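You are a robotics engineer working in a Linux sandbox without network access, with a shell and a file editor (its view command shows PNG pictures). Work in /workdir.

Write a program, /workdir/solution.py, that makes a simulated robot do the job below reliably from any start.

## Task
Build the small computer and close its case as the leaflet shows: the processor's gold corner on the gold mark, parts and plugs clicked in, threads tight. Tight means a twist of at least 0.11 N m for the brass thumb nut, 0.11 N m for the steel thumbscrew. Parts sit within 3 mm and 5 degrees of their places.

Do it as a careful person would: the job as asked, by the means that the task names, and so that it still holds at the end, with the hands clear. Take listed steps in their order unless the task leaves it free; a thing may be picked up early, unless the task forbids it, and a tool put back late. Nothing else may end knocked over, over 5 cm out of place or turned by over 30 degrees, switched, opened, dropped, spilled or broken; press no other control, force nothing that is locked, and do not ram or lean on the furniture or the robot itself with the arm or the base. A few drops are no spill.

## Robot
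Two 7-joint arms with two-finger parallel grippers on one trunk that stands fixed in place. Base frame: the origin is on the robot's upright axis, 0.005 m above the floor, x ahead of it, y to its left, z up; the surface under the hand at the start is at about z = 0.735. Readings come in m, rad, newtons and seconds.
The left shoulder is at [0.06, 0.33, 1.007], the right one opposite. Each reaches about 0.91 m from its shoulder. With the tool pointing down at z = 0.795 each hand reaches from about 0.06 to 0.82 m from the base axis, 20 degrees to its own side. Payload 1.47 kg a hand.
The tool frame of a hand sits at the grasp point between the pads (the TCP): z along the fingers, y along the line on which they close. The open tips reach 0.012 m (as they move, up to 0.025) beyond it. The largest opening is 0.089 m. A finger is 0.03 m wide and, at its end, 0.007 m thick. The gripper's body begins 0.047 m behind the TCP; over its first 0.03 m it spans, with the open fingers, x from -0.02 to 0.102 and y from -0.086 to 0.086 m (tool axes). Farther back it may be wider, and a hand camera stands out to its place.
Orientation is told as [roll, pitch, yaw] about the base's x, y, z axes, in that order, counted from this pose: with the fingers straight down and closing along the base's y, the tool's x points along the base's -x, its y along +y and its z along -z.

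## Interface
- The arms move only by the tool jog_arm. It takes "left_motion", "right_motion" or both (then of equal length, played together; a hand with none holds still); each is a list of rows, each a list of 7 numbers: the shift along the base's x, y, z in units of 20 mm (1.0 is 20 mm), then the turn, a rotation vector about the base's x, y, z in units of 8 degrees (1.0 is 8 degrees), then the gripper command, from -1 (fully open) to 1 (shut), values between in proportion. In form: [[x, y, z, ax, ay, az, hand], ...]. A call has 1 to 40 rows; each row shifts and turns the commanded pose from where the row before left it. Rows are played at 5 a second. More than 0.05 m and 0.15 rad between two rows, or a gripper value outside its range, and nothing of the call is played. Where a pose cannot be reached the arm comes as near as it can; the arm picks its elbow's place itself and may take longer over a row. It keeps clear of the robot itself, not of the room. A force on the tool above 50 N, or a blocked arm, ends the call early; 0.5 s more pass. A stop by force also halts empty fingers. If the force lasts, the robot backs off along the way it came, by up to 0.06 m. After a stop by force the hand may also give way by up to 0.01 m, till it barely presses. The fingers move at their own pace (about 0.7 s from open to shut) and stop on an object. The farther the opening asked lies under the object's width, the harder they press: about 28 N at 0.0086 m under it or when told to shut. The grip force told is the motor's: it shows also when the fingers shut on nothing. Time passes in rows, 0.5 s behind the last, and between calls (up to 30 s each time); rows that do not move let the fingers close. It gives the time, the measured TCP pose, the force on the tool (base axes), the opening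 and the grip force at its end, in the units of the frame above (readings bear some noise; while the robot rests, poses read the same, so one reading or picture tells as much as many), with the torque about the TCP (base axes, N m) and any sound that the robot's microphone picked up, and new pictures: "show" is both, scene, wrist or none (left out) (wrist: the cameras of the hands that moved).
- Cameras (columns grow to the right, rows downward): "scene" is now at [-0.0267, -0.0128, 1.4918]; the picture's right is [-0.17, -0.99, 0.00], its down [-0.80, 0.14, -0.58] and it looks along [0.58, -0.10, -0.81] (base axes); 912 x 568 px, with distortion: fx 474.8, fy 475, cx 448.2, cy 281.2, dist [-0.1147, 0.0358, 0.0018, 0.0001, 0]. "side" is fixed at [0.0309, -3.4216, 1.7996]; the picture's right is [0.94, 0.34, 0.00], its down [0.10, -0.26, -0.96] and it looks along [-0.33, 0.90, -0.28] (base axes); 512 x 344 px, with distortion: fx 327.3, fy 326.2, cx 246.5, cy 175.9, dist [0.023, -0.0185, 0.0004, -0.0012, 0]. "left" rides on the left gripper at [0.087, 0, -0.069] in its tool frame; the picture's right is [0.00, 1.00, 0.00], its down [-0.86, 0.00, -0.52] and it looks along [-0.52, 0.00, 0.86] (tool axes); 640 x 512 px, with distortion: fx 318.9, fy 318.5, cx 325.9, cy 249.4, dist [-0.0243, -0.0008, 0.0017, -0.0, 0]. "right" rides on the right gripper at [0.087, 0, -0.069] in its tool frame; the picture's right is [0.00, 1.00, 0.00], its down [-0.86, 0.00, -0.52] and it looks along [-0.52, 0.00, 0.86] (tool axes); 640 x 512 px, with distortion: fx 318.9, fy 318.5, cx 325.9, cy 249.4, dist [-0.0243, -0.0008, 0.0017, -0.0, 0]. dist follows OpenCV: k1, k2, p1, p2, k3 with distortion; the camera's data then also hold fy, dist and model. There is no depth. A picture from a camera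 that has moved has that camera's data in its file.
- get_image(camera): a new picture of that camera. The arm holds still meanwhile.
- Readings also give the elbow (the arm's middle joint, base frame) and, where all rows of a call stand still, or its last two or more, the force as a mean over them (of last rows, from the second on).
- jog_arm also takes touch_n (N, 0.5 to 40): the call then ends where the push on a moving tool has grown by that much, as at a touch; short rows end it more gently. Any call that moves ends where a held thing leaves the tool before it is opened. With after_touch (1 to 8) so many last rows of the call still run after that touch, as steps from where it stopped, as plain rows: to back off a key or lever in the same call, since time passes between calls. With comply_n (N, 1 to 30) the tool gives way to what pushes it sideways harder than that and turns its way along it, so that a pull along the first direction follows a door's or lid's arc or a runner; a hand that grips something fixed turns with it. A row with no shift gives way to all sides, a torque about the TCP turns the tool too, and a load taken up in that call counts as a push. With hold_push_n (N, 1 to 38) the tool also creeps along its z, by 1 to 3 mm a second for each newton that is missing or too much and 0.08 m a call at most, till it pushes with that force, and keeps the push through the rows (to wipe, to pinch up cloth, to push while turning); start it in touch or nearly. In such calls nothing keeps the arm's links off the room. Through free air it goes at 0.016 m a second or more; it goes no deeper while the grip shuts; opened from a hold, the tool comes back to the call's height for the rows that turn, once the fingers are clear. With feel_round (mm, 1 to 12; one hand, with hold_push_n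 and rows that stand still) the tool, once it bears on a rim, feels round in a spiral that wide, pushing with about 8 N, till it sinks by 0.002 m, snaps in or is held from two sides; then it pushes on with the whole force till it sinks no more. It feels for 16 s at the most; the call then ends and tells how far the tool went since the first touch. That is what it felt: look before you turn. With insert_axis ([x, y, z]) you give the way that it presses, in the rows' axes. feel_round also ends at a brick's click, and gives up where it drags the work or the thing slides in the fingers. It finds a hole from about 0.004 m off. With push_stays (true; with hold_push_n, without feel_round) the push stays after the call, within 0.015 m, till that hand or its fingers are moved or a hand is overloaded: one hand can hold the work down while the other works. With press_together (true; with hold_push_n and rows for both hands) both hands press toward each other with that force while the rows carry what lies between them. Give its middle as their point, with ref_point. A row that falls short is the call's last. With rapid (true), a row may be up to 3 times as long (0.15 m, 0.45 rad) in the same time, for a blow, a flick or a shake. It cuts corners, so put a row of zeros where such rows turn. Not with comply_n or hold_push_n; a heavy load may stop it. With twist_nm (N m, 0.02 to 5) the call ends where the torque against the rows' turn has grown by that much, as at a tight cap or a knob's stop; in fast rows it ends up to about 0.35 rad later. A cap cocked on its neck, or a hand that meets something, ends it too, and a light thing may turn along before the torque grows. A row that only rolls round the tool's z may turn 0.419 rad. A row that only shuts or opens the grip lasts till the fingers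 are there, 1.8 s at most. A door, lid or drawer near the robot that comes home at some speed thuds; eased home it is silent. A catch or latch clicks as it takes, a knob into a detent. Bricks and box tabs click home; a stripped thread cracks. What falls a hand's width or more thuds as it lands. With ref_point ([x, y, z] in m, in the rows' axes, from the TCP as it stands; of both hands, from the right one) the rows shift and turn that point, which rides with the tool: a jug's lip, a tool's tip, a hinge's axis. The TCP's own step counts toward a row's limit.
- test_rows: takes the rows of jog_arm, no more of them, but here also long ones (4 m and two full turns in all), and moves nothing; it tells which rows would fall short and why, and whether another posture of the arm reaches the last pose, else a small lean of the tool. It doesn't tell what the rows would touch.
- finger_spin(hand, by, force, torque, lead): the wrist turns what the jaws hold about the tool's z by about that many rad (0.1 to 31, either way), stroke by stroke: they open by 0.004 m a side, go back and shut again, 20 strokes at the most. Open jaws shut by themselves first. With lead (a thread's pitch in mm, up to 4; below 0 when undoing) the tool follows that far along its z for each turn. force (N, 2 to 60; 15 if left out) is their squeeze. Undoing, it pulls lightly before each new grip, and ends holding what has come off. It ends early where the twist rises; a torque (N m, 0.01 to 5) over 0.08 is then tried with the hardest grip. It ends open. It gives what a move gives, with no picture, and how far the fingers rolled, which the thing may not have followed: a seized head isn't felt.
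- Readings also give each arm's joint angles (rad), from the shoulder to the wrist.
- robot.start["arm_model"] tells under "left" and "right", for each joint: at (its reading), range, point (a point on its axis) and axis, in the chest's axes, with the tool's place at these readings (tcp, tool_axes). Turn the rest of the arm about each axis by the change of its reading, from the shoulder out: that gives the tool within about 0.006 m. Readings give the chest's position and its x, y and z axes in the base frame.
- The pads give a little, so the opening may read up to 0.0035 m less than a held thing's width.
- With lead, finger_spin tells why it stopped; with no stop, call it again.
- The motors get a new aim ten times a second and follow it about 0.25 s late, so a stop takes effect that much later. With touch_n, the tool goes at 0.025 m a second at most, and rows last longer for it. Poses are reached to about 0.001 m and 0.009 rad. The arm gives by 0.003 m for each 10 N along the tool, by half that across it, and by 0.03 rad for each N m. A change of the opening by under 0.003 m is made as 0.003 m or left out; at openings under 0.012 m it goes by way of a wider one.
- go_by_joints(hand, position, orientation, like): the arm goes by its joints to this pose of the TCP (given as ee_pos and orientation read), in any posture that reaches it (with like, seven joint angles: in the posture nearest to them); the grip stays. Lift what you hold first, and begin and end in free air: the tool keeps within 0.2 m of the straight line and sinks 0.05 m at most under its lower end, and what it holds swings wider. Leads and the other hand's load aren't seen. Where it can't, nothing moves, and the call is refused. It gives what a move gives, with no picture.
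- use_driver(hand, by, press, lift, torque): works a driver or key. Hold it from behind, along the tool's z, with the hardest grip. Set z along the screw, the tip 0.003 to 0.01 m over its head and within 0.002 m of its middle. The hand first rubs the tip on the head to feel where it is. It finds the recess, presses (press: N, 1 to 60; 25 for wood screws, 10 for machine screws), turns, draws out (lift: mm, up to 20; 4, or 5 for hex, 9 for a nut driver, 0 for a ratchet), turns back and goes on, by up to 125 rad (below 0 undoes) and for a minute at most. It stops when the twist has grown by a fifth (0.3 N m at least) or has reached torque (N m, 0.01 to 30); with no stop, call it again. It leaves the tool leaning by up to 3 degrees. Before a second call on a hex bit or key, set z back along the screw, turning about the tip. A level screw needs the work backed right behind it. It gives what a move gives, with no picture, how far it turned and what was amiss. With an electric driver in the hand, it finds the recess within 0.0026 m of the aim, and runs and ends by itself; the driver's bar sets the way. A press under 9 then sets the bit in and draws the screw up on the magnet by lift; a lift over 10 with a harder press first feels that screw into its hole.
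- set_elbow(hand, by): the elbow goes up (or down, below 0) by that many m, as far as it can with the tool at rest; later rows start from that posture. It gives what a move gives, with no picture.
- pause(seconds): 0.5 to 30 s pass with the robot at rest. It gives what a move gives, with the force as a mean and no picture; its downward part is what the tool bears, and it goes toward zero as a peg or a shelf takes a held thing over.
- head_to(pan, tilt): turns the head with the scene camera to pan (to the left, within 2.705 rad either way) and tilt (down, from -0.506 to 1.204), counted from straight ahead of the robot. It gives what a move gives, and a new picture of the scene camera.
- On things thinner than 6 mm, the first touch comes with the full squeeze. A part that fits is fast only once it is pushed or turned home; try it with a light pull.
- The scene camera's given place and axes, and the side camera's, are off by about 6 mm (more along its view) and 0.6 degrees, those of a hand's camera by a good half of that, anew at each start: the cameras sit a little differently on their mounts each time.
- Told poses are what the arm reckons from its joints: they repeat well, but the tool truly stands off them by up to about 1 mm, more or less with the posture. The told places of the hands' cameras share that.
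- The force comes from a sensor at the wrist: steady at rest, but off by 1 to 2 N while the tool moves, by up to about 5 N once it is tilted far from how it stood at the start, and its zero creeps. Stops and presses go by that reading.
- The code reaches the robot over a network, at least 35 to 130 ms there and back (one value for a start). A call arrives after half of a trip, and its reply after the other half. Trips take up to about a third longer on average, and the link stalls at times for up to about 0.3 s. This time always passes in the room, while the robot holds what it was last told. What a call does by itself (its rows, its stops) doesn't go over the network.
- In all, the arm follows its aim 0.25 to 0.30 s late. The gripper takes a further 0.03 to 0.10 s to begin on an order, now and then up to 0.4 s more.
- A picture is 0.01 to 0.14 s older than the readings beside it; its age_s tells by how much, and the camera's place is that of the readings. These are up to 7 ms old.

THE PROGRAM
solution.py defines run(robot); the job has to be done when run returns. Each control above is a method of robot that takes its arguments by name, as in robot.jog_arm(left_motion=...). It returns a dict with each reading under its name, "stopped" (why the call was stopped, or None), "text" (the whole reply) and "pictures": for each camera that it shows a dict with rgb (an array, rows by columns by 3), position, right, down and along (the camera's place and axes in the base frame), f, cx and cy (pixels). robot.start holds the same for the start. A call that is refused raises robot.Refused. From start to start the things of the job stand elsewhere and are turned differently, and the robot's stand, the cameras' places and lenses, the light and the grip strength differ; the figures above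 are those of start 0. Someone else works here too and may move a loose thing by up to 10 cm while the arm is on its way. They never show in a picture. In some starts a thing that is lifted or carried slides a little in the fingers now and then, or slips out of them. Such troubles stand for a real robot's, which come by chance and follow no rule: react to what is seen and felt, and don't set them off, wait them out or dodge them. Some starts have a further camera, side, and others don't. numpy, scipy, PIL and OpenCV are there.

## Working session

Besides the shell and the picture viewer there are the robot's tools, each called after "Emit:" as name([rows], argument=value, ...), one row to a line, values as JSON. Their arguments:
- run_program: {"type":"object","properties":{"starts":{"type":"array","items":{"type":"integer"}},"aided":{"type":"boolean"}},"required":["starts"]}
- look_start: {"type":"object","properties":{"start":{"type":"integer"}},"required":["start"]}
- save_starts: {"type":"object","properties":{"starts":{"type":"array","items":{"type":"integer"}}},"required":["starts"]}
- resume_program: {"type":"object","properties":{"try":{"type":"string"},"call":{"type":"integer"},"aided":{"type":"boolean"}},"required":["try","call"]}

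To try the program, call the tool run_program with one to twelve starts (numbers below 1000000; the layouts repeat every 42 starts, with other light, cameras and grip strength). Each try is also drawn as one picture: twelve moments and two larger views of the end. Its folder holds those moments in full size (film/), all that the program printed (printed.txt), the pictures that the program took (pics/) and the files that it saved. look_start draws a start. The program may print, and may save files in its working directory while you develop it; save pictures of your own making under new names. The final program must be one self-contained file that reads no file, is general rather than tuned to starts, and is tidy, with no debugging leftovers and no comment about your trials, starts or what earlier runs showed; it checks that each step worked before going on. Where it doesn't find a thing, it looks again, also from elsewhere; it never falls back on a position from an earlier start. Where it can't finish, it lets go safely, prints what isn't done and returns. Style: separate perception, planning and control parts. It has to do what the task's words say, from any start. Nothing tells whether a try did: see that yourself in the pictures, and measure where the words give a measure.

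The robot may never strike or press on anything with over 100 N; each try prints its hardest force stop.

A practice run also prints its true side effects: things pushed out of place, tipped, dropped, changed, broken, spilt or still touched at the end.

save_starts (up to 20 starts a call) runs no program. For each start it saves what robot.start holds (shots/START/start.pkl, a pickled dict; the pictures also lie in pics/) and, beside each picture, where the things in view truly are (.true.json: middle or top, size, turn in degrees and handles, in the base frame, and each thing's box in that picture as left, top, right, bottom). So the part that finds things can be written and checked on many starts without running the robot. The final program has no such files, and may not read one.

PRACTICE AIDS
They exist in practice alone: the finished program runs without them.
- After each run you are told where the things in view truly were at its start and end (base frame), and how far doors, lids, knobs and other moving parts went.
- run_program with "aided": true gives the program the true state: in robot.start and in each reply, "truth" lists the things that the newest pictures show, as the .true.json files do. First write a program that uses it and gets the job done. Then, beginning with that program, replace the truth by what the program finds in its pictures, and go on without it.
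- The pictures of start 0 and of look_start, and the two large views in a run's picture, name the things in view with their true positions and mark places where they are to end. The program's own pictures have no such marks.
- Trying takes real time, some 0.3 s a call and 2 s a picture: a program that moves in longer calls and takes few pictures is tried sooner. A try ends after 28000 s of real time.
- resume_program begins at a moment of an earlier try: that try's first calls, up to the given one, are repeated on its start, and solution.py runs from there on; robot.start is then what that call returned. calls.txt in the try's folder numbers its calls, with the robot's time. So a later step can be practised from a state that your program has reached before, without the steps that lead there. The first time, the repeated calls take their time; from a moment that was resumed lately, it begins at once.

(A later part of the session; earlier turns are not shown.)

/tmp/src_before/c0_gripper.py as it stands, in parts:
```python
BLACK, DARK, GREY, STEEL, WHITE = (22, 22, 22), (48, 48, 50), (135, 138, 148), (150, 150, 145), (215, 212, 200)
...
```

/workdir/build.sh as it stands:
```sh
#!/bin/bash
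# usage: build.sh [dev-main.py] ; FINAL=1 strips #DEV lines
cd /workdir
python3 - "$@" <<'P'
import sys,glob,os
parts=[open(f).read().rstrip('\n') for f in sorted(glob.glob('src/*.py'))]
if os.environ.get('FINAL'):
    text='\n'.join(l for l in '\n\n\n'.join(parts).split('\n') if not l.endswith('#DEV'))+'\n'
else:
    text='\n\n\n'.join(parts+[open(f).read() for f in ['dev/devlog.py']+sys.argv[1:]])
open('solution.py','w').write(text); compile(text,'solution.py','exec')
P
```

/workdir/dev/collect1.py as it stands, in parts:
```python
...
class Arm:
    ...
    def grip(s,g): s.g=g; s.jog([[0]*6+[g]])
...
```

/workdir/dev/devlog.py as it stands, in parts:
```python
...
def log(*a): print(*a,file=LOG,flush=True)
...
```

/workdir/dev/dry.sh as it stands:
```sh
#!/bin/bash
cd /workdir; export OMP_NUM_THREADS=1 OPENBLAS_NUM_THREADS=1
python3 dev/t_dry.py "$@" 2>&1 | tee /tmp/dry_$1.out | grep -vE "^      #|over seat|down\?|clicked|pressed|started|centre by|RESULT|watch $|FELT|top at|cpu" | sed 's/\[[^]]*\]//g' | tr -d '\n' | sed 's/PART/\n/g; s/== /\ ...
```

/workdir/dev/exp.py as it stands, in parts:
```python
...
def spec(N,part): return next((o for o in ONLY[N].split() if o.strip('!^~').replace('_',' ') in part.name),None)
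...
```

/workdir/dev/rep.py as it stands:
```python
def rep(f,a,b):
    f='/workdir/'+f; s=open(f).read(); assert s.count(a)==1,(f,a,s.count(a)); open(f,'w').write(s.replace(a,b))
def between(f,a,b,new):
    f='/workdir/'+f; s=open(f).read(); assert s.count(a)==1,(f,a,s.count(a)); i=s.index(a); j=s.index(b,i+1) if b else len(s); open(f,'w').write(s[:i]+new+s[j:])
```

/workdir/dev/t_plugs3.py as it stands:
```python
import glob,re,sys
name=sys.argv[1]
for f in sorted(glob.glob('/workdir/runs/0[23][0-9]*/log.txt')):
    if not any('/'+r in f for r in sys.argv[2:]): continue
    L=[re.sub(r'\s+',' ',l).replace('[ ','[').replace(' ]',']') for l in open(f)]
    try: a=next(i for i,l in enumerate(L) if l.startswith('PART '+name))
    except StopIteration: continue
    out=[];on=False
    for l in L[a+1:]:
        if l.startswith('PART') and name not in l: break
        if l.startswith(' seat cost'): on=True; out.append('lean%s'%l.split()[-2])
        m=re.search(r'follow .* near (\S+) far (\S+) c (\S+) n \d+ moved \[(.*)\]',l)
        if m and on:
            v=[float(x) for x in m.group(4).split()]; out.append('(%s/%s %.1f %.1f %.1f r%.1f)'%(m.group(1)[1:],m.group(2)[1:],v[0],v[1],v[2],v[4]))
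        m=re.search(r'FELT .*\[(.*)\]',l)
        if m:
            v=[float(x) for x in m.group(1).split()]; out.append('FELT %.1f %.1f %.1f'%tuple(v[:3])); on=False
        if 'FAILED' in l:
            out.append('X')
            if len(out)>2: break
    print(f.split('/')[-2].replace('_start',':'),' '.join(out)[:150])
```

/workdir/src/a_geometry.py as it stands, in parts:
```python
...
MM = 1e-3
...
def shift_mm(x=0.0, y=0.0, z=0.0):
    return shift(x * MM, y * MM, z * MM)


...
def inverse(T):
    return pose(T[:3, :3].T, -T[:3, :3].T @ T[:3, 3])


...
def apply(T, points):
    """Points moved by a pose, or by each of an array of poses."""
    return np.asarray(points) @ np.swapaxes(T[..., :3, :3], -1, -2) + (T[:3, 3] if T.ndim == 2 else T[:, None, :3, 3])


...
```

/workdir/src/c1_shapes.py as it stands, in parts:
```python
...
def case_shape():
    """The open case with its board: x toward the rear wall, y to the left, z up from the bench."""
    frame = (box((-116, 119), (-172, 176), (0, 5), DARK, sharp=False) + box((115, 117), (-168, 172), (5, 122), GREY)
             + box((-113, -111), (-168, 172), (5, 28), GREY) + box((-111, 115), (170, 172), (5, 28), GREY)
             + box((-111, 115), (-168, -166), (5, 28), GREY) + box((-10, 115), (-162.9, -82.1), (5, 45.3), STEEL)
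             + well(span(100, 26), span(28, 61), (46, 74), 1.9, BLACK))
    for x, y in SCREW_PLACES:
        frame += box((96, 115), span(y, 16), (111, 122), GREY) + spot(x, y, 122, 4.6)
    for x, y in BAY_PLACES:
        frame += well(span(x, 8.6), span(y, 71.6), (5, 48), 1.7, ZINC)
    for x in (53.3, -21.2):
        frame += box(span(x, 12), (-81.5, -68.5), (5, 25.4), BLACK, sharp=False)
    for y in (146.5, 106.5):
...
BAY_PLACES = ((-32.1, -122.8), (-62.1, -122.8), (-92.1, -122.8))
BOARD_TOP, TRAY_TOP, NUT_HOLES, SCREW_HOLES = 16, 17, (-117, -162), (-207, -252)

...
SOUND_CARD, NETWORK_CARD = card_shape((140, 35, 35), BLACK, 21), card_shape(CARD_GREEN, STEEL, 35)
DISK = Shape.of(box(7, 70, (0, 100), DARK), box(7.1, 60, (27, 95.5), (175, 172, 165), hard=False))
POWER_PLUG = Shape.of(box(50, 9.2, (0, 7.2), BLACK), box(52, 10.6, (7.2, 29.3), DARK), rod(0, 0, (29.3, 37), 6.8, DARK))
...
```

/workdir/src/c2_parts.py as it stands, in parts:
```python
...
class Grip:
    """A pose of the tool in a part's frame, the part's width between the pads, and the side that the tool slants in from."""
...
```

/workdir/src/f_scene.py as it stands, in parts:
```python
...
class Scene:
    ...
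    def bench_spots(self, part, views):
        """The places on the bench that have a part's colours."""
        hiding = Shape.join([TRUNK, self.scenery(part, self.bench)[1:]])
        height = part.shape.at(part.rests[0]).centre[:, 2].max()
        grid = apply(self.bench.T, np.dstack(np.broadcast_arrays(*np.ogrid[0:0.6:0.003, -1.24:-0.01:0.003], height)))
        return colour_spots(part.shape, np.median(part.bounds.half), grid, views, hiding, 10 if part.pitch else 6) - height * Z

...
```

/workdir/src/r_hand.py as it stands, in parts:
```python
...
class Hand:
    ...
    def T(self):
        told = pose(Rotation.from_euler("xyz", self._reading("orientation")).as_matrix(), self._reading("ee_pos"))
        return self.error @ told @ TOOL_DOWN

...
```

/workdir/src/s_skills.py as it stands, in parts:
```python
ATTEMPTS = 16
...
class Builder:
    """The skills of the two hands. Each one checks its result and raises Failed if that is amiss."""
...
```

```bash
cd /workdir; python3 - <<'E'
exec(open('/workdir/dev/rep.py').read())
rep('src/c1_shapes.py','(27, 95.5)','(19.8, 95.5)')
f='src/f_scene.py'
rep(f,'''        """The places on the bench that have a part's colours."""
''','''        """The places on the bench that have a part's colours; for a plug, the places on the power supply that its lead reaches."""
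        if part.meeting is not None:
            return apply(self.case.T, [(part.berth[0, 3] + x, y, SUPPLY_TOP * MM) for x in (-0.02, 0, 0.02) for y in (-0.145, -0.12, -0.095)])
''')
rep('src/c1_shapes.py','(5, 45.3), STEEL)','(5, SUPPLY_TOP), STEEL)')
rep('src/c1_shapes.py','BOARD_TOP, TRAY_TOP, NUT_HOLES, SCREW_HOLES = 16, 17,','BOARD_TOP, SUPPLY_TOP, TRAY_TOP, NUT_HOLES, SCREW_HOLES = 16, 45.3, 17,')
E
cat dev/t_dry.py; cat dev/fake.py | head -70
```

```text
exec(open('/workdir/dev/lab.py').read()); exec(open('/workdir/dev/fake.py').read())
RUNS={int(r.split('start')[1].split('/')[0]):r.split('/')[1] for r in sorted(glob.glob('runs/*/found.pkl'))}
for i in [int(a) for a in sys.argv[1:] if a.isdigit()]: print('== start',i); dry(i,None,[a for a in sys.argv[1:] if not a.isdigit()])
class Fake:
    """kinematic stand-in"""
    class Refused(Exception): pass
    def __init__(s,i):
        s.start=pickle.load(open(f'/workdir/shots/{i}/start.pkl' if i<12 else f'/workdir/known/{i}_start.pkl','rb')); s.d=dict(s.start,stopped=None); s.d.pop('arm_model'); s.d['pictures']=pickle.load(open('/workdir/shots/0/start.pkl','rb'))['pictures']; s.H={k:Hand(s,k,s.d) for k in('left','right')}
    def go_by_joints(s,hand,position,orientation,like): s.d.update({hand+'_ee_pos':position,hand+'_orientation':orientation,hand+'_joint angles':like}); s.d['time']+=2.5; s.d['stopped']=None; return dict(s.d)
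    def jog_arm(s,**k):
        far={}
        for side,h in s.H.items():
            T=h.T
            for r in k.get(side+'_motion',[]):
                T=pose((turn(np.array(r[3:6])*8*DEG)@T)[:3,:3],T[:3,3]+np.array(r[:3])*.02); s.d[side+'_width']=max((1-r[6])*WIDEST/2,s.w.get(side,0)); s.d['time']+=.2
            if side+'_motion' in k:
                Q=h.kinematics.postures(T)
                while not len(Q): T=stepped(T,0.2*step_between(T,h.T)); Q=h.kinematics.postures(T); far['out of reach']=1
                q=Q[np.abs(Q-h.joints).max(1).argmin()]
                s.go_by_joints(side,T[:3,3],Rotation.from_matrix((T@TOOL_DOWN)[:3,:3]).as_euler('xyz'),q); s.d['time']-=2
        s.last=str(k.keys()); return dict(s.d,stopped='twist' if 'twist_nm' in k else None,**far)
    last=''; w={}
    def finger_spin(s,**k): return dict(s.d,stopped='torque asked')
    def get_image(s,camera): return s.d
def dry(i,run,only=()):
    global save_view,ATTEMPTS
    save_view=lambda *a:None; ATTEMPTS=4
    R=Fake(i); B=Builder(R); S=B.scene; F=pickle.load(open(f'/workdir/known/{i}.pkl','rb'))[1]
    def fc(v): S.case.T=F[0]; S.bench.T=F[1]; S.leaflet.T=F[0]@shift(.18,.33); return True
    def ff(v):
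        log('views',len(v))
        for t,T in zip(S.things,F): t.T=T
        return True
    S.find_case=fc; S.calibrate=lambda *v:True; S.orient=lambda *a:None; S.find_fixtures=ff; B.track_down=lambda p:False; S.find=lambda p,v,t=None:setattr(p,'astray',False) or 1; S.follow=lambda *a,**k:True; S.anchor=lambda v:[np.eye(4)]*len(v)
    g=B.grasp
    def grasp(st,p,*a): R.w[st.hand.side]=st.grip.width; return g(st,p,*a)
    B.grasp=grasp; S.settle=lambda *a:None; sd=B.screw_down; B.screw_down=lambda *a:sd(*a) or True; ph=B.press_home; B.press_home=lambda p:ph(p) or B.planner.pressing(p) is not None
    def pr(h,*a): h.clicked=True; return 0
    B.press=pr; B.start_thread=lambda h:None; ld=B.lay_down
    def lay(h):
        p=h.part; ld(h); m=apply(p.T,p.middle); r=min((flat_pose(0,0,S.level,a*DEG)@r for r in p.rests for a in range(0,360,5)),key=lambda T:min(gap(T@w,p.T)[1] for w in p.twins)); p.T=shift(*(m-apply(r,p.middle))[:2])@r
    B.lay_down=lay
    B.survey()
    for p in S.parts:
        t=time.time(); log('PART',p.name)
        try:
            if not only or any(o in p.name for o in only): persist(B.install,p)
        except Exception as e: log('GAVEUP',p.name,e if isinstance(e,Failed) else traceback.format_exc())
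        for h in B.hands: h.part=None
        p.T=S.case.T@p.seat; p.seated=True; p.home=('case',p.seat); log('  cpu %.1f'%(time.time()-t))
    log('calls',NCALL[0],'time',R.d['time']); return B
def state(i,upto=None):
    """builder with the scene of start i, parts before `upto` seated, hands parked"""
    global save_view
    save_view=lambda *a:None
    R=Fake(i); B=Builder(R); S=B.scene
    for t,T in zip(S.things,pickle.load(open(f'/workdir/known/{i}.pkl','rb'))[1]): t.T=T
    for h in B.hands: h.swing(B.planner.parked[h])
    for p in S.parts:
        if upto is None or upto in p.name: return B,S,B.planner,p
        p.T=S.case.T@p.seat; p.seated=True; p.home=('case',p.seat)
```

```bash
cd /workdir; (W=600 dev/dry.sh 100 105 plug hood cooler > /tmp/a1 & W=600 dev/dry.sh 86 107 plug hood cooler > /tmp/a2; wait); cat /tmp/a1 /tmp/a2
```

```text
==start 100views 18
 cooler pick left 1 cost 0.33 width 58.0 open 75.9 seat cost 0.03 open 75.9 
 data plug pick right 6 cost 7.13 width 15.7 open 19.9 hand over 3 cost 4.32 + 1.07 seat cost 0.64 open 17.1 
 power plug pick right 4 cost 0.67 width 17.4 open 35.3 pick right 6 cost 7.57 width 29.3 open 42.0 hand over 0 cost 5.06 + 1.48 seat cost 1.40 open 16.8 
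 hood pick right 1 cost 1.33 width 17.4 open 35.3 seat cost 0.17 open 35.3 
==start 105views 18
 cooler pick left 1 cost 0.06 width 58.0 open 75.9 seat cost 0.03 open 75.9 
 data plug pick right 6 cost 6.81 width 15.7 open 19.9 hand over 3 cost 4.40 + 0.60 seat cost 0.64 open 17.1 
 power plug pick right 5 cost 1.22 width 17.4 open 35.3 pick right 6 cost 7.88 width 29.3 open 42.0 hand over 0 cost 5.13 + 1.59 seat cost 1.40 open 16.8 
 hood pick right 1 cost 1.48 width 17.4 open 35.3 seat cost 0.19 open 35.3 
==start 86views 18
 cooler pick right 0 cost 0.04 width 58.0 open 75.9 seat cost 0.02 open 75.9 
 data plug pick right 6 cost 6.80 width 15.7 open 19.9 hand over 1 cost 4.21 + 0.91 seat cost 0.65 open 17.1 
 power plug pick right 2 cost 1.14 width 17.4 open 35.3 pick right 6 cost 8.15 width 29.3 open 42.0 hand over 5 cost 5.42 + 1.45 seat cost 1.39 open 16.8 
 hood pick right 20 cost 10.55 width 18.0 open 35.9 set aside pick right 0 cost 1.53 width 17.4 open 35.3 seat cost 0.18 open 35.3 
==start 107views 18
 cooler pick right 1 cost 0.49 width 58.0 open 75.9 seat cost 0.03 open 75.9 
 data plug pick right 6 cost 7.00 width 15.7 open 19.9 hand over 3 cost 4.42 + 0.71 seat cost 0.64 open 17.1 
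 power plug pick right 6 cost 7.94 width 29.3 open 42.0 hand over 5 cost 5.40 + 2.48 seat cost 1.41 open 16.8 
 hood pick left 20 cost 6.95 width 9.5 open 18.3 set aside pick right 1 cost 1.80 width 17.4 open 35.3 seat cost 0.17 open 35.3 
```

```bash
cd /workdir; python3 - <<'E'
exec(open('/workdir/dev/rep.py').read())
f='dev/exp.py'
between(f,'ONLY={','\n',"ONLY={100:'data_plug power_plug',105:'data_plug power_plug',107:'right_memory data_plug power_plug',88:'right_memory data_plug power_plug',86:'data_plug power_plug',98:'data_plug power_plug^',108:'data_plug power_plug^',69:'data_plug power_plug^',95:'cooler! power_plug^',110:'cooler! power_plug'}; ATTEMPTS=6; SKIP=True; SEED=4")
between(f,'_press=Builder.press',None,'''_line=Builder.line_up; DONE=set()
def line(B,h,place):
    N=int(os.getcwd().split('start')[-1]); p=h.part
    if '^' in (spec(N,p) or '') and p not in DONE:
        DONE.add(p); r=np.random.default_rng([SEED,N]); d=(r.choice((-4,4)),0,r.uniform(0,6)); log('FAKE SLIDE',d); h.grip=Grip(shift_mm(*d)@h.grip.T,h.grip.width); p.T=h.T@inverse(h.grip.T)
    return _line(B,h,place)
Builder.line_up=line
''')
E
./build.sh dev/exp.py && echo ok
```

```text
ok
```

Emit:
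run_program(starts=[100,105,107,88,86,98,108,69,95,110])

```text
start 100: the program ran to its end; ended at 255 s after 144 calls; force stops 0; side effects: none; picture: runs/032_start100/film.png
truly, at the start (base frame, m): black case hood middle [0.561, -0.414, 0.812], turned -109.0 degrees; square processor middle [0.337, 0.128, 0.754], turned -98.0 degrees; low fan cooler middle [0.398, 0.274, 0.756], turned -13.0 degrees; blue memory module middle [0.566, 0.44, 0.758], turned -96.0 degrees; blue memory module middle [0.562, 0.402, 0.758], turned -96.0 degrees; green network card middle [0.558, 0.353, 0.779], turned -96.0 degrees; red sound card middle [0.553, 0.308, 0.779], turned -96.0 degrees; solid-state disk middle [0.426, 0.427, 0.791], turned -100.0 degrees; solid-state disk middle [0.386, 0.434, 0.791], turned -100.0 degrees; solid-state disk middle [0.347, 0.441, 0.791], turned -100.0 degrees; clock cell middle [0.33, 0.072, 0.75], turned -98.0 degrees; brass thumb nut middle [0.551, 0.234, 0.743], turned -153.0 degrees; brass thumb nut middle [0.247, 0.015, 0.74], turned 60.0 degrees; orange heat sink middle [0.659, 0.195, 0.746], turned -142.0 degrees; white case fan middle [0.465, 0.216, 0.766], turned -90.0 degrees; black power plug middle [0.526, -0.166, 0.787], turned 82.0 degrees
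truly, at the end (base frame, m): black case hood middle [0.482, -0.448, 0.812], turned 172.0 degrees; square processor middle [0.337, 0.128, 0.754], turned -98.0 degrees; low fan cooler middle [0.398, 0.274, 0.756], turned -13.0 degrees; blue memory module middle [0.566, 0.44, 0.758], turned -96.0 degrees; blue memory module middle [0.562, 0.402, 0.758], turned -96.0 degrees; green network card middle [0.558, 0.353, 0.779], turned -96.0 degrees; red sound card middle [0.553, 0.308, 0.779], turned -96.0 degrees; solid-state disk middle [0.426, 0.427, 0.791], turned -100.0 degrees; solid-state disk middle [0.386, 0.434, 0.791], turned -100.0 degrees; solid-state disk middle [0.347, 0.441, 0.791], turned -100.0 degrees; clock cell middle [0.33, 0.072, 0.75], turned -98.0 degrees; brass thumb nut middle [0.551, 0.234, 0.743], turned -153.0 degrees; brass thumb nut middle [0.247, 0.015, 0.74], turned 60.0 degrees; orange heat sink middle [0.659, 0.195, 0.746], turned -142.0 degrees; white case fan middle [0.465, 0.216, 0.766], turned -90.0 degrees; black power plug middle [0.504, -0.067, 0.768], turned 83.0 degrees

start 105: the program ran to its end; ended at 247 s after 145 calls; force stops 0; side effects: none; picture: runs/032_start105/film.png
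truly, at the start (base frame, m): black case hood middle [0.712, -0.374, 0.822], turned -65.0 degrees; square processor middle [0.39, 0.08, 0.764], turned -78.0 degrees; low fan cooler middle [0.447, 0.289, 0.766], turned -177.0 degrees; blue memory module middle [0.546, 0.464, 0.768], turned -68.0 degrees; blue memory module middle [0.561, 0.428, 0.768], turned -68.0 degrees; green network card middle [0.58, 0.384, 0.789], turned -68.0 degrees; red sound card middle [0.598, 0.341, 0.789], turned -68.0 degrees; solid-state disk middle [0.424, 0.452, 0.801], turned -89.0 degrees; solid-state disk middle [0.384, 0.452, 0.801], turned -89.0 degrees; solid-state disk middle [0.344, 0.451, 0.801], turned -89.0 degrees; clock cell middle [0.402, 0.024, 0.76], turned -78.0 degrees; brass thumb nut middle [0.403, -0.142, 0.753], turned 4.0 degrees; brass thumb nut middle [0.439, 0.011, 0.754], turned 39.0 degrees; orange heat sink middle [0.701, 0.21, 0.756], turned 142.0 degrees; white case fan middle [0.359, 0.182, 0.758], turned 49.0 degrees; black power plug middle [0.675, -0.127, 0.797], turned 102.0 degrees
truly, at the end (base frame, m): black case hood middle [0.689, -0.459, 0.822], turned 12.0 degrees; square processor middle [0.39, 0.08, 0.764], turned -78.0 degrees; low fan cooler middle [0.447, 0.289, 0.766], turned -177.0 degrees; blue memory module middle [0.546, 0.464, 0.768], turned -68.0 degrees; blue memory module middle [0.561, 0.428, 0.768], turned -68.0 degrees; green network card middle [0.58, 0.384, 0.789], turned -68.0 degrees; red sound card middle [0.598, 0.341, 0.789], turned -68.0 degrees; solid-state disk middle [0.424, 0.452, 0.801], turned -89.0 degrees; solid-state disk middle [0.384, 0.452, 0.801], turned -89.0 degrees; solid-state disk middle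 [0.344, 0.451, 0.801], turned -89.0 degrees; clock cell middle [0.402, 0.024, 0.76], turned -78.0 degrees; brass thumb nut middle [0.403, -0.142, 0.753], turned 4.0 degrees; brass thumb nut middle [0.439, 0.011, 0.754], turned 39.0 degrees; orange heat sink middle [0.701, 0.21, 0.756], turned 142.0 degrees; white case fan middle [0.359, 0.182, 0.758], turned 49.0 degrees; black power plug middle [0.62, -0.042, 0.778], turned 103.0 degrees

start 107: the program ran to its end; ended at 311 s after 199 calls; force stops 0; side effects: none; picture: runs/032_start107/film.png
truly, at the start (base frame, m): black case hood middle [0.536, -0.355, 0.814], turned 28.0 degrees; square processor middle [0.3, 0.129, 0.756], turned -87.0 degrees; low fan cooler middle [0.299, 0.314, 0.757], turned -81.0 degrees; blue memory module middle [0.49, 0.482, 0.759], turned -88.0 degrees; blue memory module middle [0.491, 0.444, 0.759], turned -88.0 degrees; green network card middle [0.494, 0.395, 0.78], turned -88.0 degrees; red sound card middle [0.496, 0.349, 0.78], turned -88.0 degrees; solid-state disk middle [0.363, 0.423, 0.792], turned -109.0 degrees; solid-state disk middle [0.325, 0.436, 0.792], turned -109.0 degrees; solid-state disk middle [0.287, 0.449, 0.792], turned -109.0 degrees; clock cell middle [0.303, 0.072, 0.751], turned -87.0 degrees; brass thumb nut middle [0.271, -0.017, 0.745], turned 180.0 degrees; brass thumb nut middle [0.338, -0.022, 0.746], turned 164.0 degrees; orange heat sink middle [0.318, 0.221, 0.747], turned 76.0 degrees; white case fan middle [0.629, 0.294, 0.75], turned -129.0 degrees; black power plug middle [0.546, -0.123, 0.789], turned 93.0 degrees
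truly, at the end (base frame, m): black case hood middle [0.536, -0.355, 0.814], turned 28.0 degrees; square processor middle [0.3, 0.129, 0.756], turned -87.0 degrees; low fan cooler middle [0.299, 0.314, 0.757], turned -81.0 degrees; blue memory module middle [0.48, -0.003, 0.771], turned -87.0 degrees; blue memory module middle [0.491, 0.444, 0.759], turned -88.0 degrees; green network card middle [0.494, 0.395, 0.78], turned -88.0 degrees; red sound card middle [0.496, 0.349, 0.78], turned -88.0 degrees; solid-state disk middle [0.363, 0.423, 0.792], turned -109.0 degrees; solid-state disk middle [0.325, 0.436, 0.792], turned -109.0 degrees; solid-state disk middle [0.287, 0.449, 0.792], turned -109.0 degrees; clock cell middle [0.303, 0.072, 0.751], turned -87.0 degrees; brass thumb nut middle [0.271, -0.017, 0.745], turned 180.0 degrees; brass thumb nut middle [0.338, -0.022, 0.746], turned 164.0 degrees; orange heat sink middle [0.318, 0.221, 0.747], turned 76.0 degrees; white case fan middle [0.629, 0.294, 0.75], turned -129.0 degrees; black power plug middle [0.506, -0.03, 0.77], turned 92.0 degrees

start 88: the program ran to its end; ended at 338 s after 211 calls; force stops 0; side effects: none; picture: runs/032_start88/film.png
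truly, at the start (base frame, m): black case hood middle [0.637, -0.426, 0.822], turned 81.0 degrees; square processor middle [0.363, 0.107, 0.765], turned -74.0 degrees; low fan cooler middle [0.443, 0.553, 0.766], turned -34.0 degrees; blue memory module middle [0.598, 0.405, 0.768], turned -74.0 degrees; blue memory module middle [0.608, 0.369, 0.768], turned -74.0 degrees; green network card middle [0.623, 0.322, 0.789], turned -74.0 degrees; red sound card middle [0.636, 0.278, 0.789], turned -74.0 degrees; solid-state disk middle [0.457, 0.418, 0.801], turned -46.0 degrees; solid-state disk middle [0.428, 0.39, 0.801], turned -46.0 degrees; solid-state disk middle [0.399, 0.362, 0.801], turned -46.0 degrees; clock cell middle [0.379, 0.052, 0.76], turned -74.0 degrees; brass thumb nut middle [0.405, -0.135, 0.754], turned 9.0 degrees; brass thumb nut middle [0.46, -0.185, 0.753], turned 108.0 degrees; orange heat sink middle [0.405, 0.24, 0.756], turned -22.0 degrees; white case fan middle [0.739, 0.071, 0.759], turned 99.0 degrees; black power plug middle [0.66, -0.105, 0.798], turned 104.0 degrees
truly, at the end (base frame, m): black case hood middle [0.637, -0.426, 0.822], turned 81.0 degrees; low fan cooler middle [0.443, 0.553, 0.766], turned -34.0 degrees; blue memory module middle [0.572, -0.001, 0.779], turned -76.0 degrees; blue memory module middle [0.609, 0.368, 0.768], turned -74.0 degrees; green network card middle [0.624, 0.322, 0.789], turned -74.0 degrees; red sound card middle [0.636, 0.278, 0.789], turned -74.0 degrees; solid-state disk middle [0.457, 0.418, 0.801], turned -46.0 degrees; solid-state disk middle [0.428, 0.39, 0.801], turned -46.0 degrees; solid-state disk middle [0.399, 0.362, 0.801], turned -46.0 degrees; brass thumb nut middle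 [0.405, -0.135, 0.754], turned 9.0 degrees; brass thumb nut middle [0.46, -0.185, 0.753], turned 108.0 degrees; white case fan middle [0.739, 0.071, 0.759], turned 99.0 degrees; black power plug middle [0.603, -0.022, 0.778], turned 104.0 degrees; red data plug middle [0.524, -0.043, 0.778], turned 105.0 degrees; steel thumbscrew middle [0.519, -0.205, 0.755], turned -99.0 degrees; disk holder middle [0.428, 0.39, 0.761], turned -46.0 degrees

start 86: the program ran to its end; ended at 247 s after 145 calls; force stops 0; side effects: none; picture: runs/032_start86/film.png
truly, at the start (base frame, m): black case hood middle [0.713, -0.467, 0.819], turned 101.0 degrees; square processor middle [0.451, -0.046, 0.761], turned -81.0 degrees; low fan cooler middle [0.494, 0.225, 0.763], turned -15.0 degrees; blue memory module middle [0.666, 0.332, 0.765], turned -80.0 degrees; blue memory module middle [0.672, 0.295, 0.765], turned -80.0 degrees; green network card middle [0.681, 0.247, 0.786], turned -81.0 degrees; red sound card middle [0.689, 0.201, 0.786], turned -81.0 degrees; solid-state disk middle [0.537, 0.364, 0.798], turned -97.0 degrees; solid-state disk middle [0.498, 0.369, 0.798], turned -97.0 degrees; solid-state disk middle [0.458, 0.374, 0.798], turned -97.0 degrees; clock cell middle [0.46, -0.103, 0.757], turned -81.0 degrees; brass thumb nut middle [0.409, 0.031, 0.75], turned 18.0 degrees; brass thumb nut middle [0.468, -0.306, 0.754], turned 10.0 degrees; orange heat sink middle [0.465, 0.128, 0.753], turned -86.0 degrees; white case fan middle [0.38, 0.176, 0.755], turned 98.0 degrees; black power plug middle [0.706, -0.223, 0.794], turned 96.0 degrees
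truly, at the end (base frame, m): black case hood middle [0.676, -0.474, 0.819], turned -174.0 degrees; square processor middle [0.451, -0.046, 0.761], turned -81.0 degrees; low fan cooler middle [0.494, 0.225, 0.763], turned -15.0 degrees; green network card middle [0.681, 0.247, 0.786], turned -81.0 degrees; red sound card middle [0.689, 0.201, 0.786], turned -81.0 degrees; solid-state disk middle [0.537, 0.364, 0.798], turned -97.0 degrees; solid-state disk middle [0.498, 0.369, 0.798], turned -97.0 degrees; solid-state disk middle [0.458, 0.374, 0.798], turned -97.0 degrees; clock cell middle [0.46, -0.103, 0.757], turned -81.0 degrees; brass thumb nut middle [0.409, 0.031, 0.75], turned 18.0 degrees; brass thumb nut middle [0.468, -0.306, 0.754], turned 10.0 degrees; orange heat sink middle [0.465, 0.128, 0.753], turned -86.0 degrees; white case fan middle [0.38, 0.176, 0.755], turned 98.0 degrees; black power plug middle [0.661, -0.132, 0.775], turned 96.0 degrees; red data plug middle [0.58, -0.141, 0.775], turned 96.0 degrees; steel thumbscrew middle [0.482, -0.137, 0.756], turned -171.0 degrees

start 98: the program ran to its end; ended at 239 s after 146 calls; force stops 0; side effects: none; picture: runs/032_start98/film.png
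truly, at the start (base frame, m): black case hood middle [0.536, -0.454, 0.821], turned 163.0 degrees; square processor middle [0.451, 0.088, 0.763], turned -104.0 degrees; low fan cooler middle [0.524, 0.24, 0.765], turned -99.0 degrees; blue memory module middle [0.812, 0.373, 0.767], turned -95.0 degrees; blue memory module middle [0.809, 0.335, 0.767], turned -95.0 degrees; green network card middle [0.807, 0.286, 0.788], turned -95.0 degrees; red sound card middle [0.803, 0.24, 0.788], turned -95.0 degrees; solid-state disk middle [0.646, 0.341, 0.8], turned -91.0 degrees; solid-state disk middle [0.606, 0.342, 0.8], turned -91.0 degrees; solid-state disk middle [0.566, 0.342, 0.8], turned -91.0 degrees; clock cell middle [0.437, 0.033, 0.759], turned -104.0 degrees; brass thumb nut middle [0.6, 0.207, 0.752], turned 135.0 degrees; brass thumb nut middle [0.351, -0.279, 0.752], turned 152.0 degrees; orange heat sink middle [0.548, 0.467, 0.755], turned 26.0 degrees; white case fan middle [0.687, 0.149, 0.757], turned -35.0 degrees; black power plug middle [0.613, -0.225, 0.797], turned 76.0 degrees
truly, at the end (base frame, m): black case hood middle [0.536, -0.454, 0.821], turned 163.0 degrees; square processor middle [0.451, 0.088, 0.763], turned -104.0 degrees; low fan cooler middle [0.524, 0.24, 0.765], turned -99.0 degrees; blue memory module middle [0.812, 0.373, 0.767], turned -95.0 degrees; blue memory module middle [0.809, 0.335, 0.767], turned -95.0 degrees; green network card middle [0.807, 0.286, 0.788], turned -95.0 degrees; red sound card middle [0.803, 0.24, 0.788], turned -95.0 degrees; solid-state disk middle [0.646, 0.341, 0.8], turned -91.0 degrees; solid-state disk middle [0.606, 0.342, 0.8], turned -91.0 degrees; solid-state disk middle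 [0.566, 0.342, 0.8], turned -91.0 degrees; clock cell middle [0.437, 0.033, 0.759], turned -104.0 degrees; brass thumb nut middle [0.6, 0.207, 0.752], turned 135.0 degrees; brass thumb nut middle [0.351, -0.279, 0.752], turned 152.0 degrees; orange heat sink middle [0.548, 0.467, 0.755], turned 26.0 degrees; white case fan middle [0.687, 0.149, 0.757], turned -35.0 degrees; black power plug middle [0.602, -0.125, 0.777], turned 75.0 degrees

start 108: the program ran to its end; ended at 326 s after 191 calls; force stops 0; side effects: none; picture: runs/032_start108/film.png
truly, at the start (base frame, m): black case hood middle [0.614, -0.364, 0.81], turned -177.0 degrees; square processor middle [0.325, 0.111, 0.753], turned -78.0 degrees; low fan cooler middle [0.321, 0.317, 0.754], turned -89.0 degrees; blue memory module middle [0.44, 0.514, 0.756], turned -73.0 degrees; blue memory module middle [0.451, 0.478, 0.756], turned -73.0 degrees; green network card middle [0.467, 0.431, 0.777], turned -73.0 degrees; red sound card middle [0.481, 0.388, 0.777], turned -73.0 degrees; solid-state disk middle [0.309, 0.469, 0.789], turned -70.0 degrees; solid-state disk middle [0.272, 0.455, 0.789], turned -70.0 degrees; solid-state disk middle [0.234, 0.442, 0.789], turned -70.0 degrees; clock cell middle [0.336, 0.055, 0.748], turned -78.0 degrees; brass thumb nut middle [0.27, 0.071, 0.74], turned 77.0 degrees; brass thumb nut middle [0.407, -0.192, 0.742], turned -148.0 degrees; orange heat sink middle [0.322, 0.238, 0.744], turned -71.0 degrees; white case fan middle [0.578, 0.293, 0.747], turned -174.0 degrees; black power plug middle [0.608, -0.098, 0.786], turned 102.0 degrees
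truly, at the end (base frame, m): black case hood middle [0.614, -0.364, 0.81], turned -177.0 degrees; square processor middle [0.325, 0.111, 0.753], turned -78.0 degrees; low fan cooler middle [0.321, 0.317, 0.754], turned -89.0 degrees; blue memory module middle [0.44, 0.514, 0.756], turned -73.0 degrees; blue memory module middle [0.451, 0.478, 0.756], turned -73.0 degrees; green network card middle [0.467, 0.431, 0.777], turned -73.0 degrees; red sound card middle [0.481, 0.388, 0.777], turned -73.0 degrees; solid-state disk middle [0.309, 0.469, 0.789], turned -70.0 degrees; solid-state disk middle [0.272, 0.455, 0.789], turned -70.0 degrees; solid-state disk middle [0.234, 0.442, 0.789], turned -70.0 degrees; clock cell middle [0.336, 0.055, 0.748], turned -78.0 degrees; brass thumb nut middle [0.27, 0.071, 0.74], turned 77.0 degrees; brass thumb nut middle [0.407, -0.192, 0.742], turned -148.0 degrees; orange heat sink middle [0.322, 0.238, 0.744], turned -71.0 degrees; white case fan middle [0.578, 0.293, 0.747], turned -174.0 degrees; black power plug middle [0.554, -0.013, 0.767], turned 101.0 degrees

start 69: the program ran to its end; ended at 289 s after 183 calls; force stops 0; side effects: none; picture: runs/032_start69/film.png
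truly, at the start (base frame, m): black case hood middle [0.532, -0.452, 0.814], turned 176.0 degrees; square processor middle [0.309, 0.088, 0.756], turned -94.0 degrees; low fan cooler middle [0.384, 0.22, 0.758], turned -78.0 degrees; blue memory module middle [0.63, 0.328, 0.76], turned -97.0 degrees; blue memory module middle [0.625, 0.29, 0.76], turned -97.0 degrees; green network card middle [0.62, 0.241, 0.781], turned -97.0 degrees; red sound card middle [0.614, 0.196, 0.781], turned -97.0 degrees; solid-state disk middle [0.458, 0.394, 0.793], turned -101.0 degrees; solid-state disk middle [0.419, 0.402, 0.793], turned -101.0 degrees; solid-state disk middle [0.38, 0.41, 0.793], turned -101.0 degrees; clock cell middle [0.304, 0.031, 0.752], turned -94.0 degrees; brass thumb nut middle [0.253, -0.019, 0.745], turned -137.0 degrees; brass thumb nut middle [0.324, 0.152, 0.745], turned -103.0 degrees; orange heat sink middle [0.277, 0.215, 0.748], turned 31.0 degrees; white case fan middle [0.579, 0.478, 0.75], turned -81.0 degrees; black power plug middle [0.521, -0.193, 0.79], turned 86.0 degrees
truly, at the end (base frame, m): black case hood middle [0.532, -0.452, 0.814], turned 176.0 degrees; square processor middle [0.309, 0.088, 0.756], turned -94.0 degrees; low fan cooler middle [0.384, 0.22, 0.758], turned -78.0 degrees; blue memory module middle [0.63, 0.328, 0.76], turned -97.0 degrees; blue memory module middle [0.625, 0.29, 0.76], turned -97.0 degrees; green network card middle [0.62, 0.241, 0.781], turned -97.0 degrees; red sound card middle [0.614, 0.196, 0.781], turned -97.0 degrees; solid-state disk middle [0.458, 0.394, 0.793], turned -101.0 degrees; solid-state disk middle [0.419, 0.402, 0.793], turned -101.0 degrees; solid-state disk middle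 [0.38, 0.41, 0.793], turned -101.0 degrees; clock cell middle [0.304, 0.031, 0.752], turned -94.0 degrees; brass thumb nut middle [0.253, -0.019, 0.745], turned -137.0 degrees; brass thumb nut middle [0.324, 0.152, 0.745], turned -103.0 degrees; orange heat sink middle [0.277, 0.215, 0.748], turned 31.0 degrees; white case fan middle [0.579, 0.478, 0.75], turned -81.0 degrees; black power plug middle [0.494, -0.095, 0.77], turned 85.0 degrees

start 95: the program ran to its end; ended at 305 s after 189 calls; force stops 0; side effects: none; picture: runs/032_start95/film.png
truly, at the start (base frame, m): black case hood middle [0.567, -0.422, 0.814], turned -122.0 degrees; square processor middle [0.41, 0.166, 0.757], turned -95.0 degrees; low fan cooler middle [0.495, 0.335, 0.758], turned -78.0 degrees; blue memory module middle [0.676, 0.476, 0.76], turned -89.0 degrees; blue memory module middle [0.676, 0.438, 0.76], turned -89.0 degrees; green network card middle [0.679, 0.389, 0.781], turned -89.0 degrees; red sound card middle [0.679, 0.343, 0.781], turned -89.0 degrees; solid-state disk middle [0.539, 0.476, 0.793], turned -92.0 degrees; solid-state disk middle [0.499, 0.477, 0.793], turned -92.0 degrees; solid-state disk middle [0.459, 0.479, 0.793], turned -92.0 degrees; clock cell middle [0.405, 0.109, 0.752], turned -95.0 degrees; brass thumb nut middle [0.331, -0.1, 0.745], turned -8.0 degrees; brass thumb nut middle [0.374, -0.152, 0.745], turned -89.0 degrees; orange heat sink middle [0.475, 0.249, 0.748], turned -87.0 degrees; white case fan middle [0.659, 0.241, 0.751], turned -124.0 degrees; black power plug middle [0.594, -0.151, 0.79], turned 82.0 degrees
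truly, at the end (base frame, m): black case hood middle [0.564, -0.43, 0.814], turned -121.0 degrees; square processor middle [0.41, 0.166, 0.757], turned -95.0 degrees; low fan cooler middle [0.561, 0.053, 0.785], turned -98.0 degrees; blue memory module middle [0.676, 0.476, 0.76], turned -89.0 degrees; blue memory module middle [0.676, 0.438, 0.76], turned -89.0 degrees; green network card middle [0.679, 0.389, 0.781], turned -89.0 degrees; red sound card middle [0.679, 0.343, 0.781], turned -89.0 degrees; solid-state disk middle [0.539, 0.476, 0.793], turned -92.0 degrees; solid-state disk middle [0.499, 0.478, 0.793], turned -92.0 degrees; solid-state disk middle [0.459, 0.479, 0.793], turned -92.0 degrees; clock cell middle [0.405, 0.109, 0.752], turned -95.0 degrees; brass thumb nut middle [0.331, -0.1, 0.745], turned -8.0 degrees; brass thumb nut middle [0.374, -0.152, 0.745], turned -89.0 degrees; orange heat sink middle [0.475, 0.249, 0.748], turned -87.0 degrees; white case fan middle [0.659, 0.241, 0.751], turned -124.0 degrees; black power plug middle [0.572, -0.052, 0.77], turned 82.0 degrees

start 110: the program ran to its end; ended at 550 s after 321 calls; force stops 0; side effects: none; picture: runs/032_start110/film.png
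truly, at the start (base frame, m): black case hood middle [0.454, -0.475, 0.811], turned -34.0 degrees; square processor middle [0.328, 0.062, 0.754], turned -99.0 degrees; low fan cooler middle [0.371, 0.281, 0.755], turned 85.0 degrees; blue memory module middle [0.619, 0.374, 0.757], turned -78.0 degrees; blue memory module middle [0.627, 0.337, 0.757], turned -78.0 degrees; green network card middle [0.639, 0.29, 0.778], turned -78.0 degrees; red sound card middle [0.649, 0.245, 0.778], turned -78.0 degrees; solid-state disk middle [0.488, 0.406, 0.79], turned -69.0 degrees; solid-state disk middle [0.45, 0.392, 0.79], turned -69.0 degrees; solid-state disk middle [0.413, 0.378, 0.79], turned -69.0 degrees; clock cell middle [0.319, 0.006, 0.749], turned -99.0 degrees; brass thumb nut middle [0.322, -0.166, 0.742], turned 173.0 degrees; brass thumb nut middle [0.34, -0.129, 0.754], turned -17.0 degrees; orange heat sink middle [0.319, 0.2, 0.745], turned -138.0 degrees; white case fan middle [0.679, 0.043, 0.748], turned -13.0 degrees; black power plug middle [0.518, -0.234, 0.787], turned 81.0 degrees
truly, at the end (base frame, m): black case hood middle [0.454, -0.475, 0.811], turned -34.0 degrees; square processor middle [0.328, 0.062, 0.754], turned -99.0 degrees; low fan cooler middle [0.49, -0.029, 0.782], turned 81.0 degrees; blue memory module middle [0.619, 0.374, 0.757], turned -78.0 degrees; blue memory module middle [0.627, 0.337, 0.757], turned -78.0 degrees; green network card middle [0.639, 0.29, 0.778], turned -78.0 degrees; red sound card middle [0.649, 0.245, 0.778], turned -78.0 degrees; solid-state disk middle [0.488, 0.406, 0.79], turned -69.0 degrees; solid-state disk middle [0.45, 0.392, 0.79], turned -69.0 degrees; solid-state disk middle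 [0.413, 0.378, 0.79], turned -69.0 degrees; clock cell middle [0.319, 0.006, 0.749], turned -99.0 degrees; brass thumb nut middle [0.322, -0.166, 0.742], turned 173.0 degrees; brass thumb nut middle [0.34, -0.129, 0.754], turned -21.0 degrees; orange heat sink middle [0.319, 0.2, 0.745], turned -138.0 degrees; white case fan middle [0.679, 0.043, 0.748], turned -13.0 degrees; black power plug middle [0.499, -0.135, 0.768], turned 81.0 degrees
```

```bash
cd /workdir; cat runs/032_*/printed.txt | head; python3 dev/t_plugs3.py "power plug" 032; grep -H "FAKE\|FAILED" runs/032_*/log.txt | cut -c1-150
```

```text
032:100 lean-0. (.58/.58 0.4 -0.1 -1.6 r0.5) FELT -0.3 -0.3 5.0
032:105 lean-0.1 (.53/.54 0.3 0.3 -0.3 r-1.4) FELT 0.2 -0.4 4.8
032:107 lean-21.5 (.50/.55 -1.6 0.3 0.3 r0.2) FELT -0.1 -2.2 3.9
032:108 lean-21.6 (.56/.59 -1.5 0.7 1.2 r-0.4) FELT -1.3 0.3 4.7 X
032:110 lean-0.1 (.19/.31 7.7 -3.1 -3.2 r3.5) X
032:69 lean0.2 (.54/.54 -0.5 -0.2 0.5 r-0.7) FELT -1.5 1.5 2.6 X
032:86 lean-21.6 (.64/.68 -0.9 0.4 1.1 r-0.5) FELT -0.2 0.3 5.4
032:88 X lean0.2 (.61/.61 -0.8 -0.3 1.3 r0.0) FELT 0.1 -0.3 6.5
032:95 lean-21.5 (.47/.55 -1.4 0.7 6.5 r0.0) FELT -0.7 -0.1 -2.4 X
032:98 lean-21.8 (.49/.55 -0.2 0.5 0.2 r-0.1) FELT -3.3 -1.5 0.6
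runs/032_start108/log.txt:FAKE SLIDE (-4, 0, 0.35156266297872185)
runs/032_start108/log.txt:FAILED <run_path>.Failed: the power plug did not click in
runs/032_start110/log.txt:FAILED <run_path>.Failed: it slipped out of the fingers
runs/032_start110/log.txt:FAILED <run_path>.Failed: the left hand was stopped on its way
runs/032_start110/log.txt:FAILED <run_path>.Failed: the power plug is caught
runs/032_start110/log.txt:FAILED <run_path>.Failed: the fingers have no room to take the power plug
runs/032_start110/log.txt:FAILED <run_path>.Failed: the power plug did not click in
runs/032_start69/log.txt:FAKE SLIDE (4, 0, 3.9172759505106542)
runs/032_start69/log.txt:FAILED <run_path>.Failed: the power plug did not click in
runs/032_start88/log.txt:FAILED <run_path>.Failed: the left arm has no free way
runs/032_start95/log.txt:FAILED <run_path>.Failed: it slipped out of the fingers
runs/032_start95/log.txt:FAKE SLIDE (-4, 0, 1.7547963249992156)
runs/032_start95/log.txt:FAILED <run_path>.Failed: the power plug did not click in
runs/032_start98/log.txt:FAKE SLIDE (4, 0, 5.524849468595358)
```

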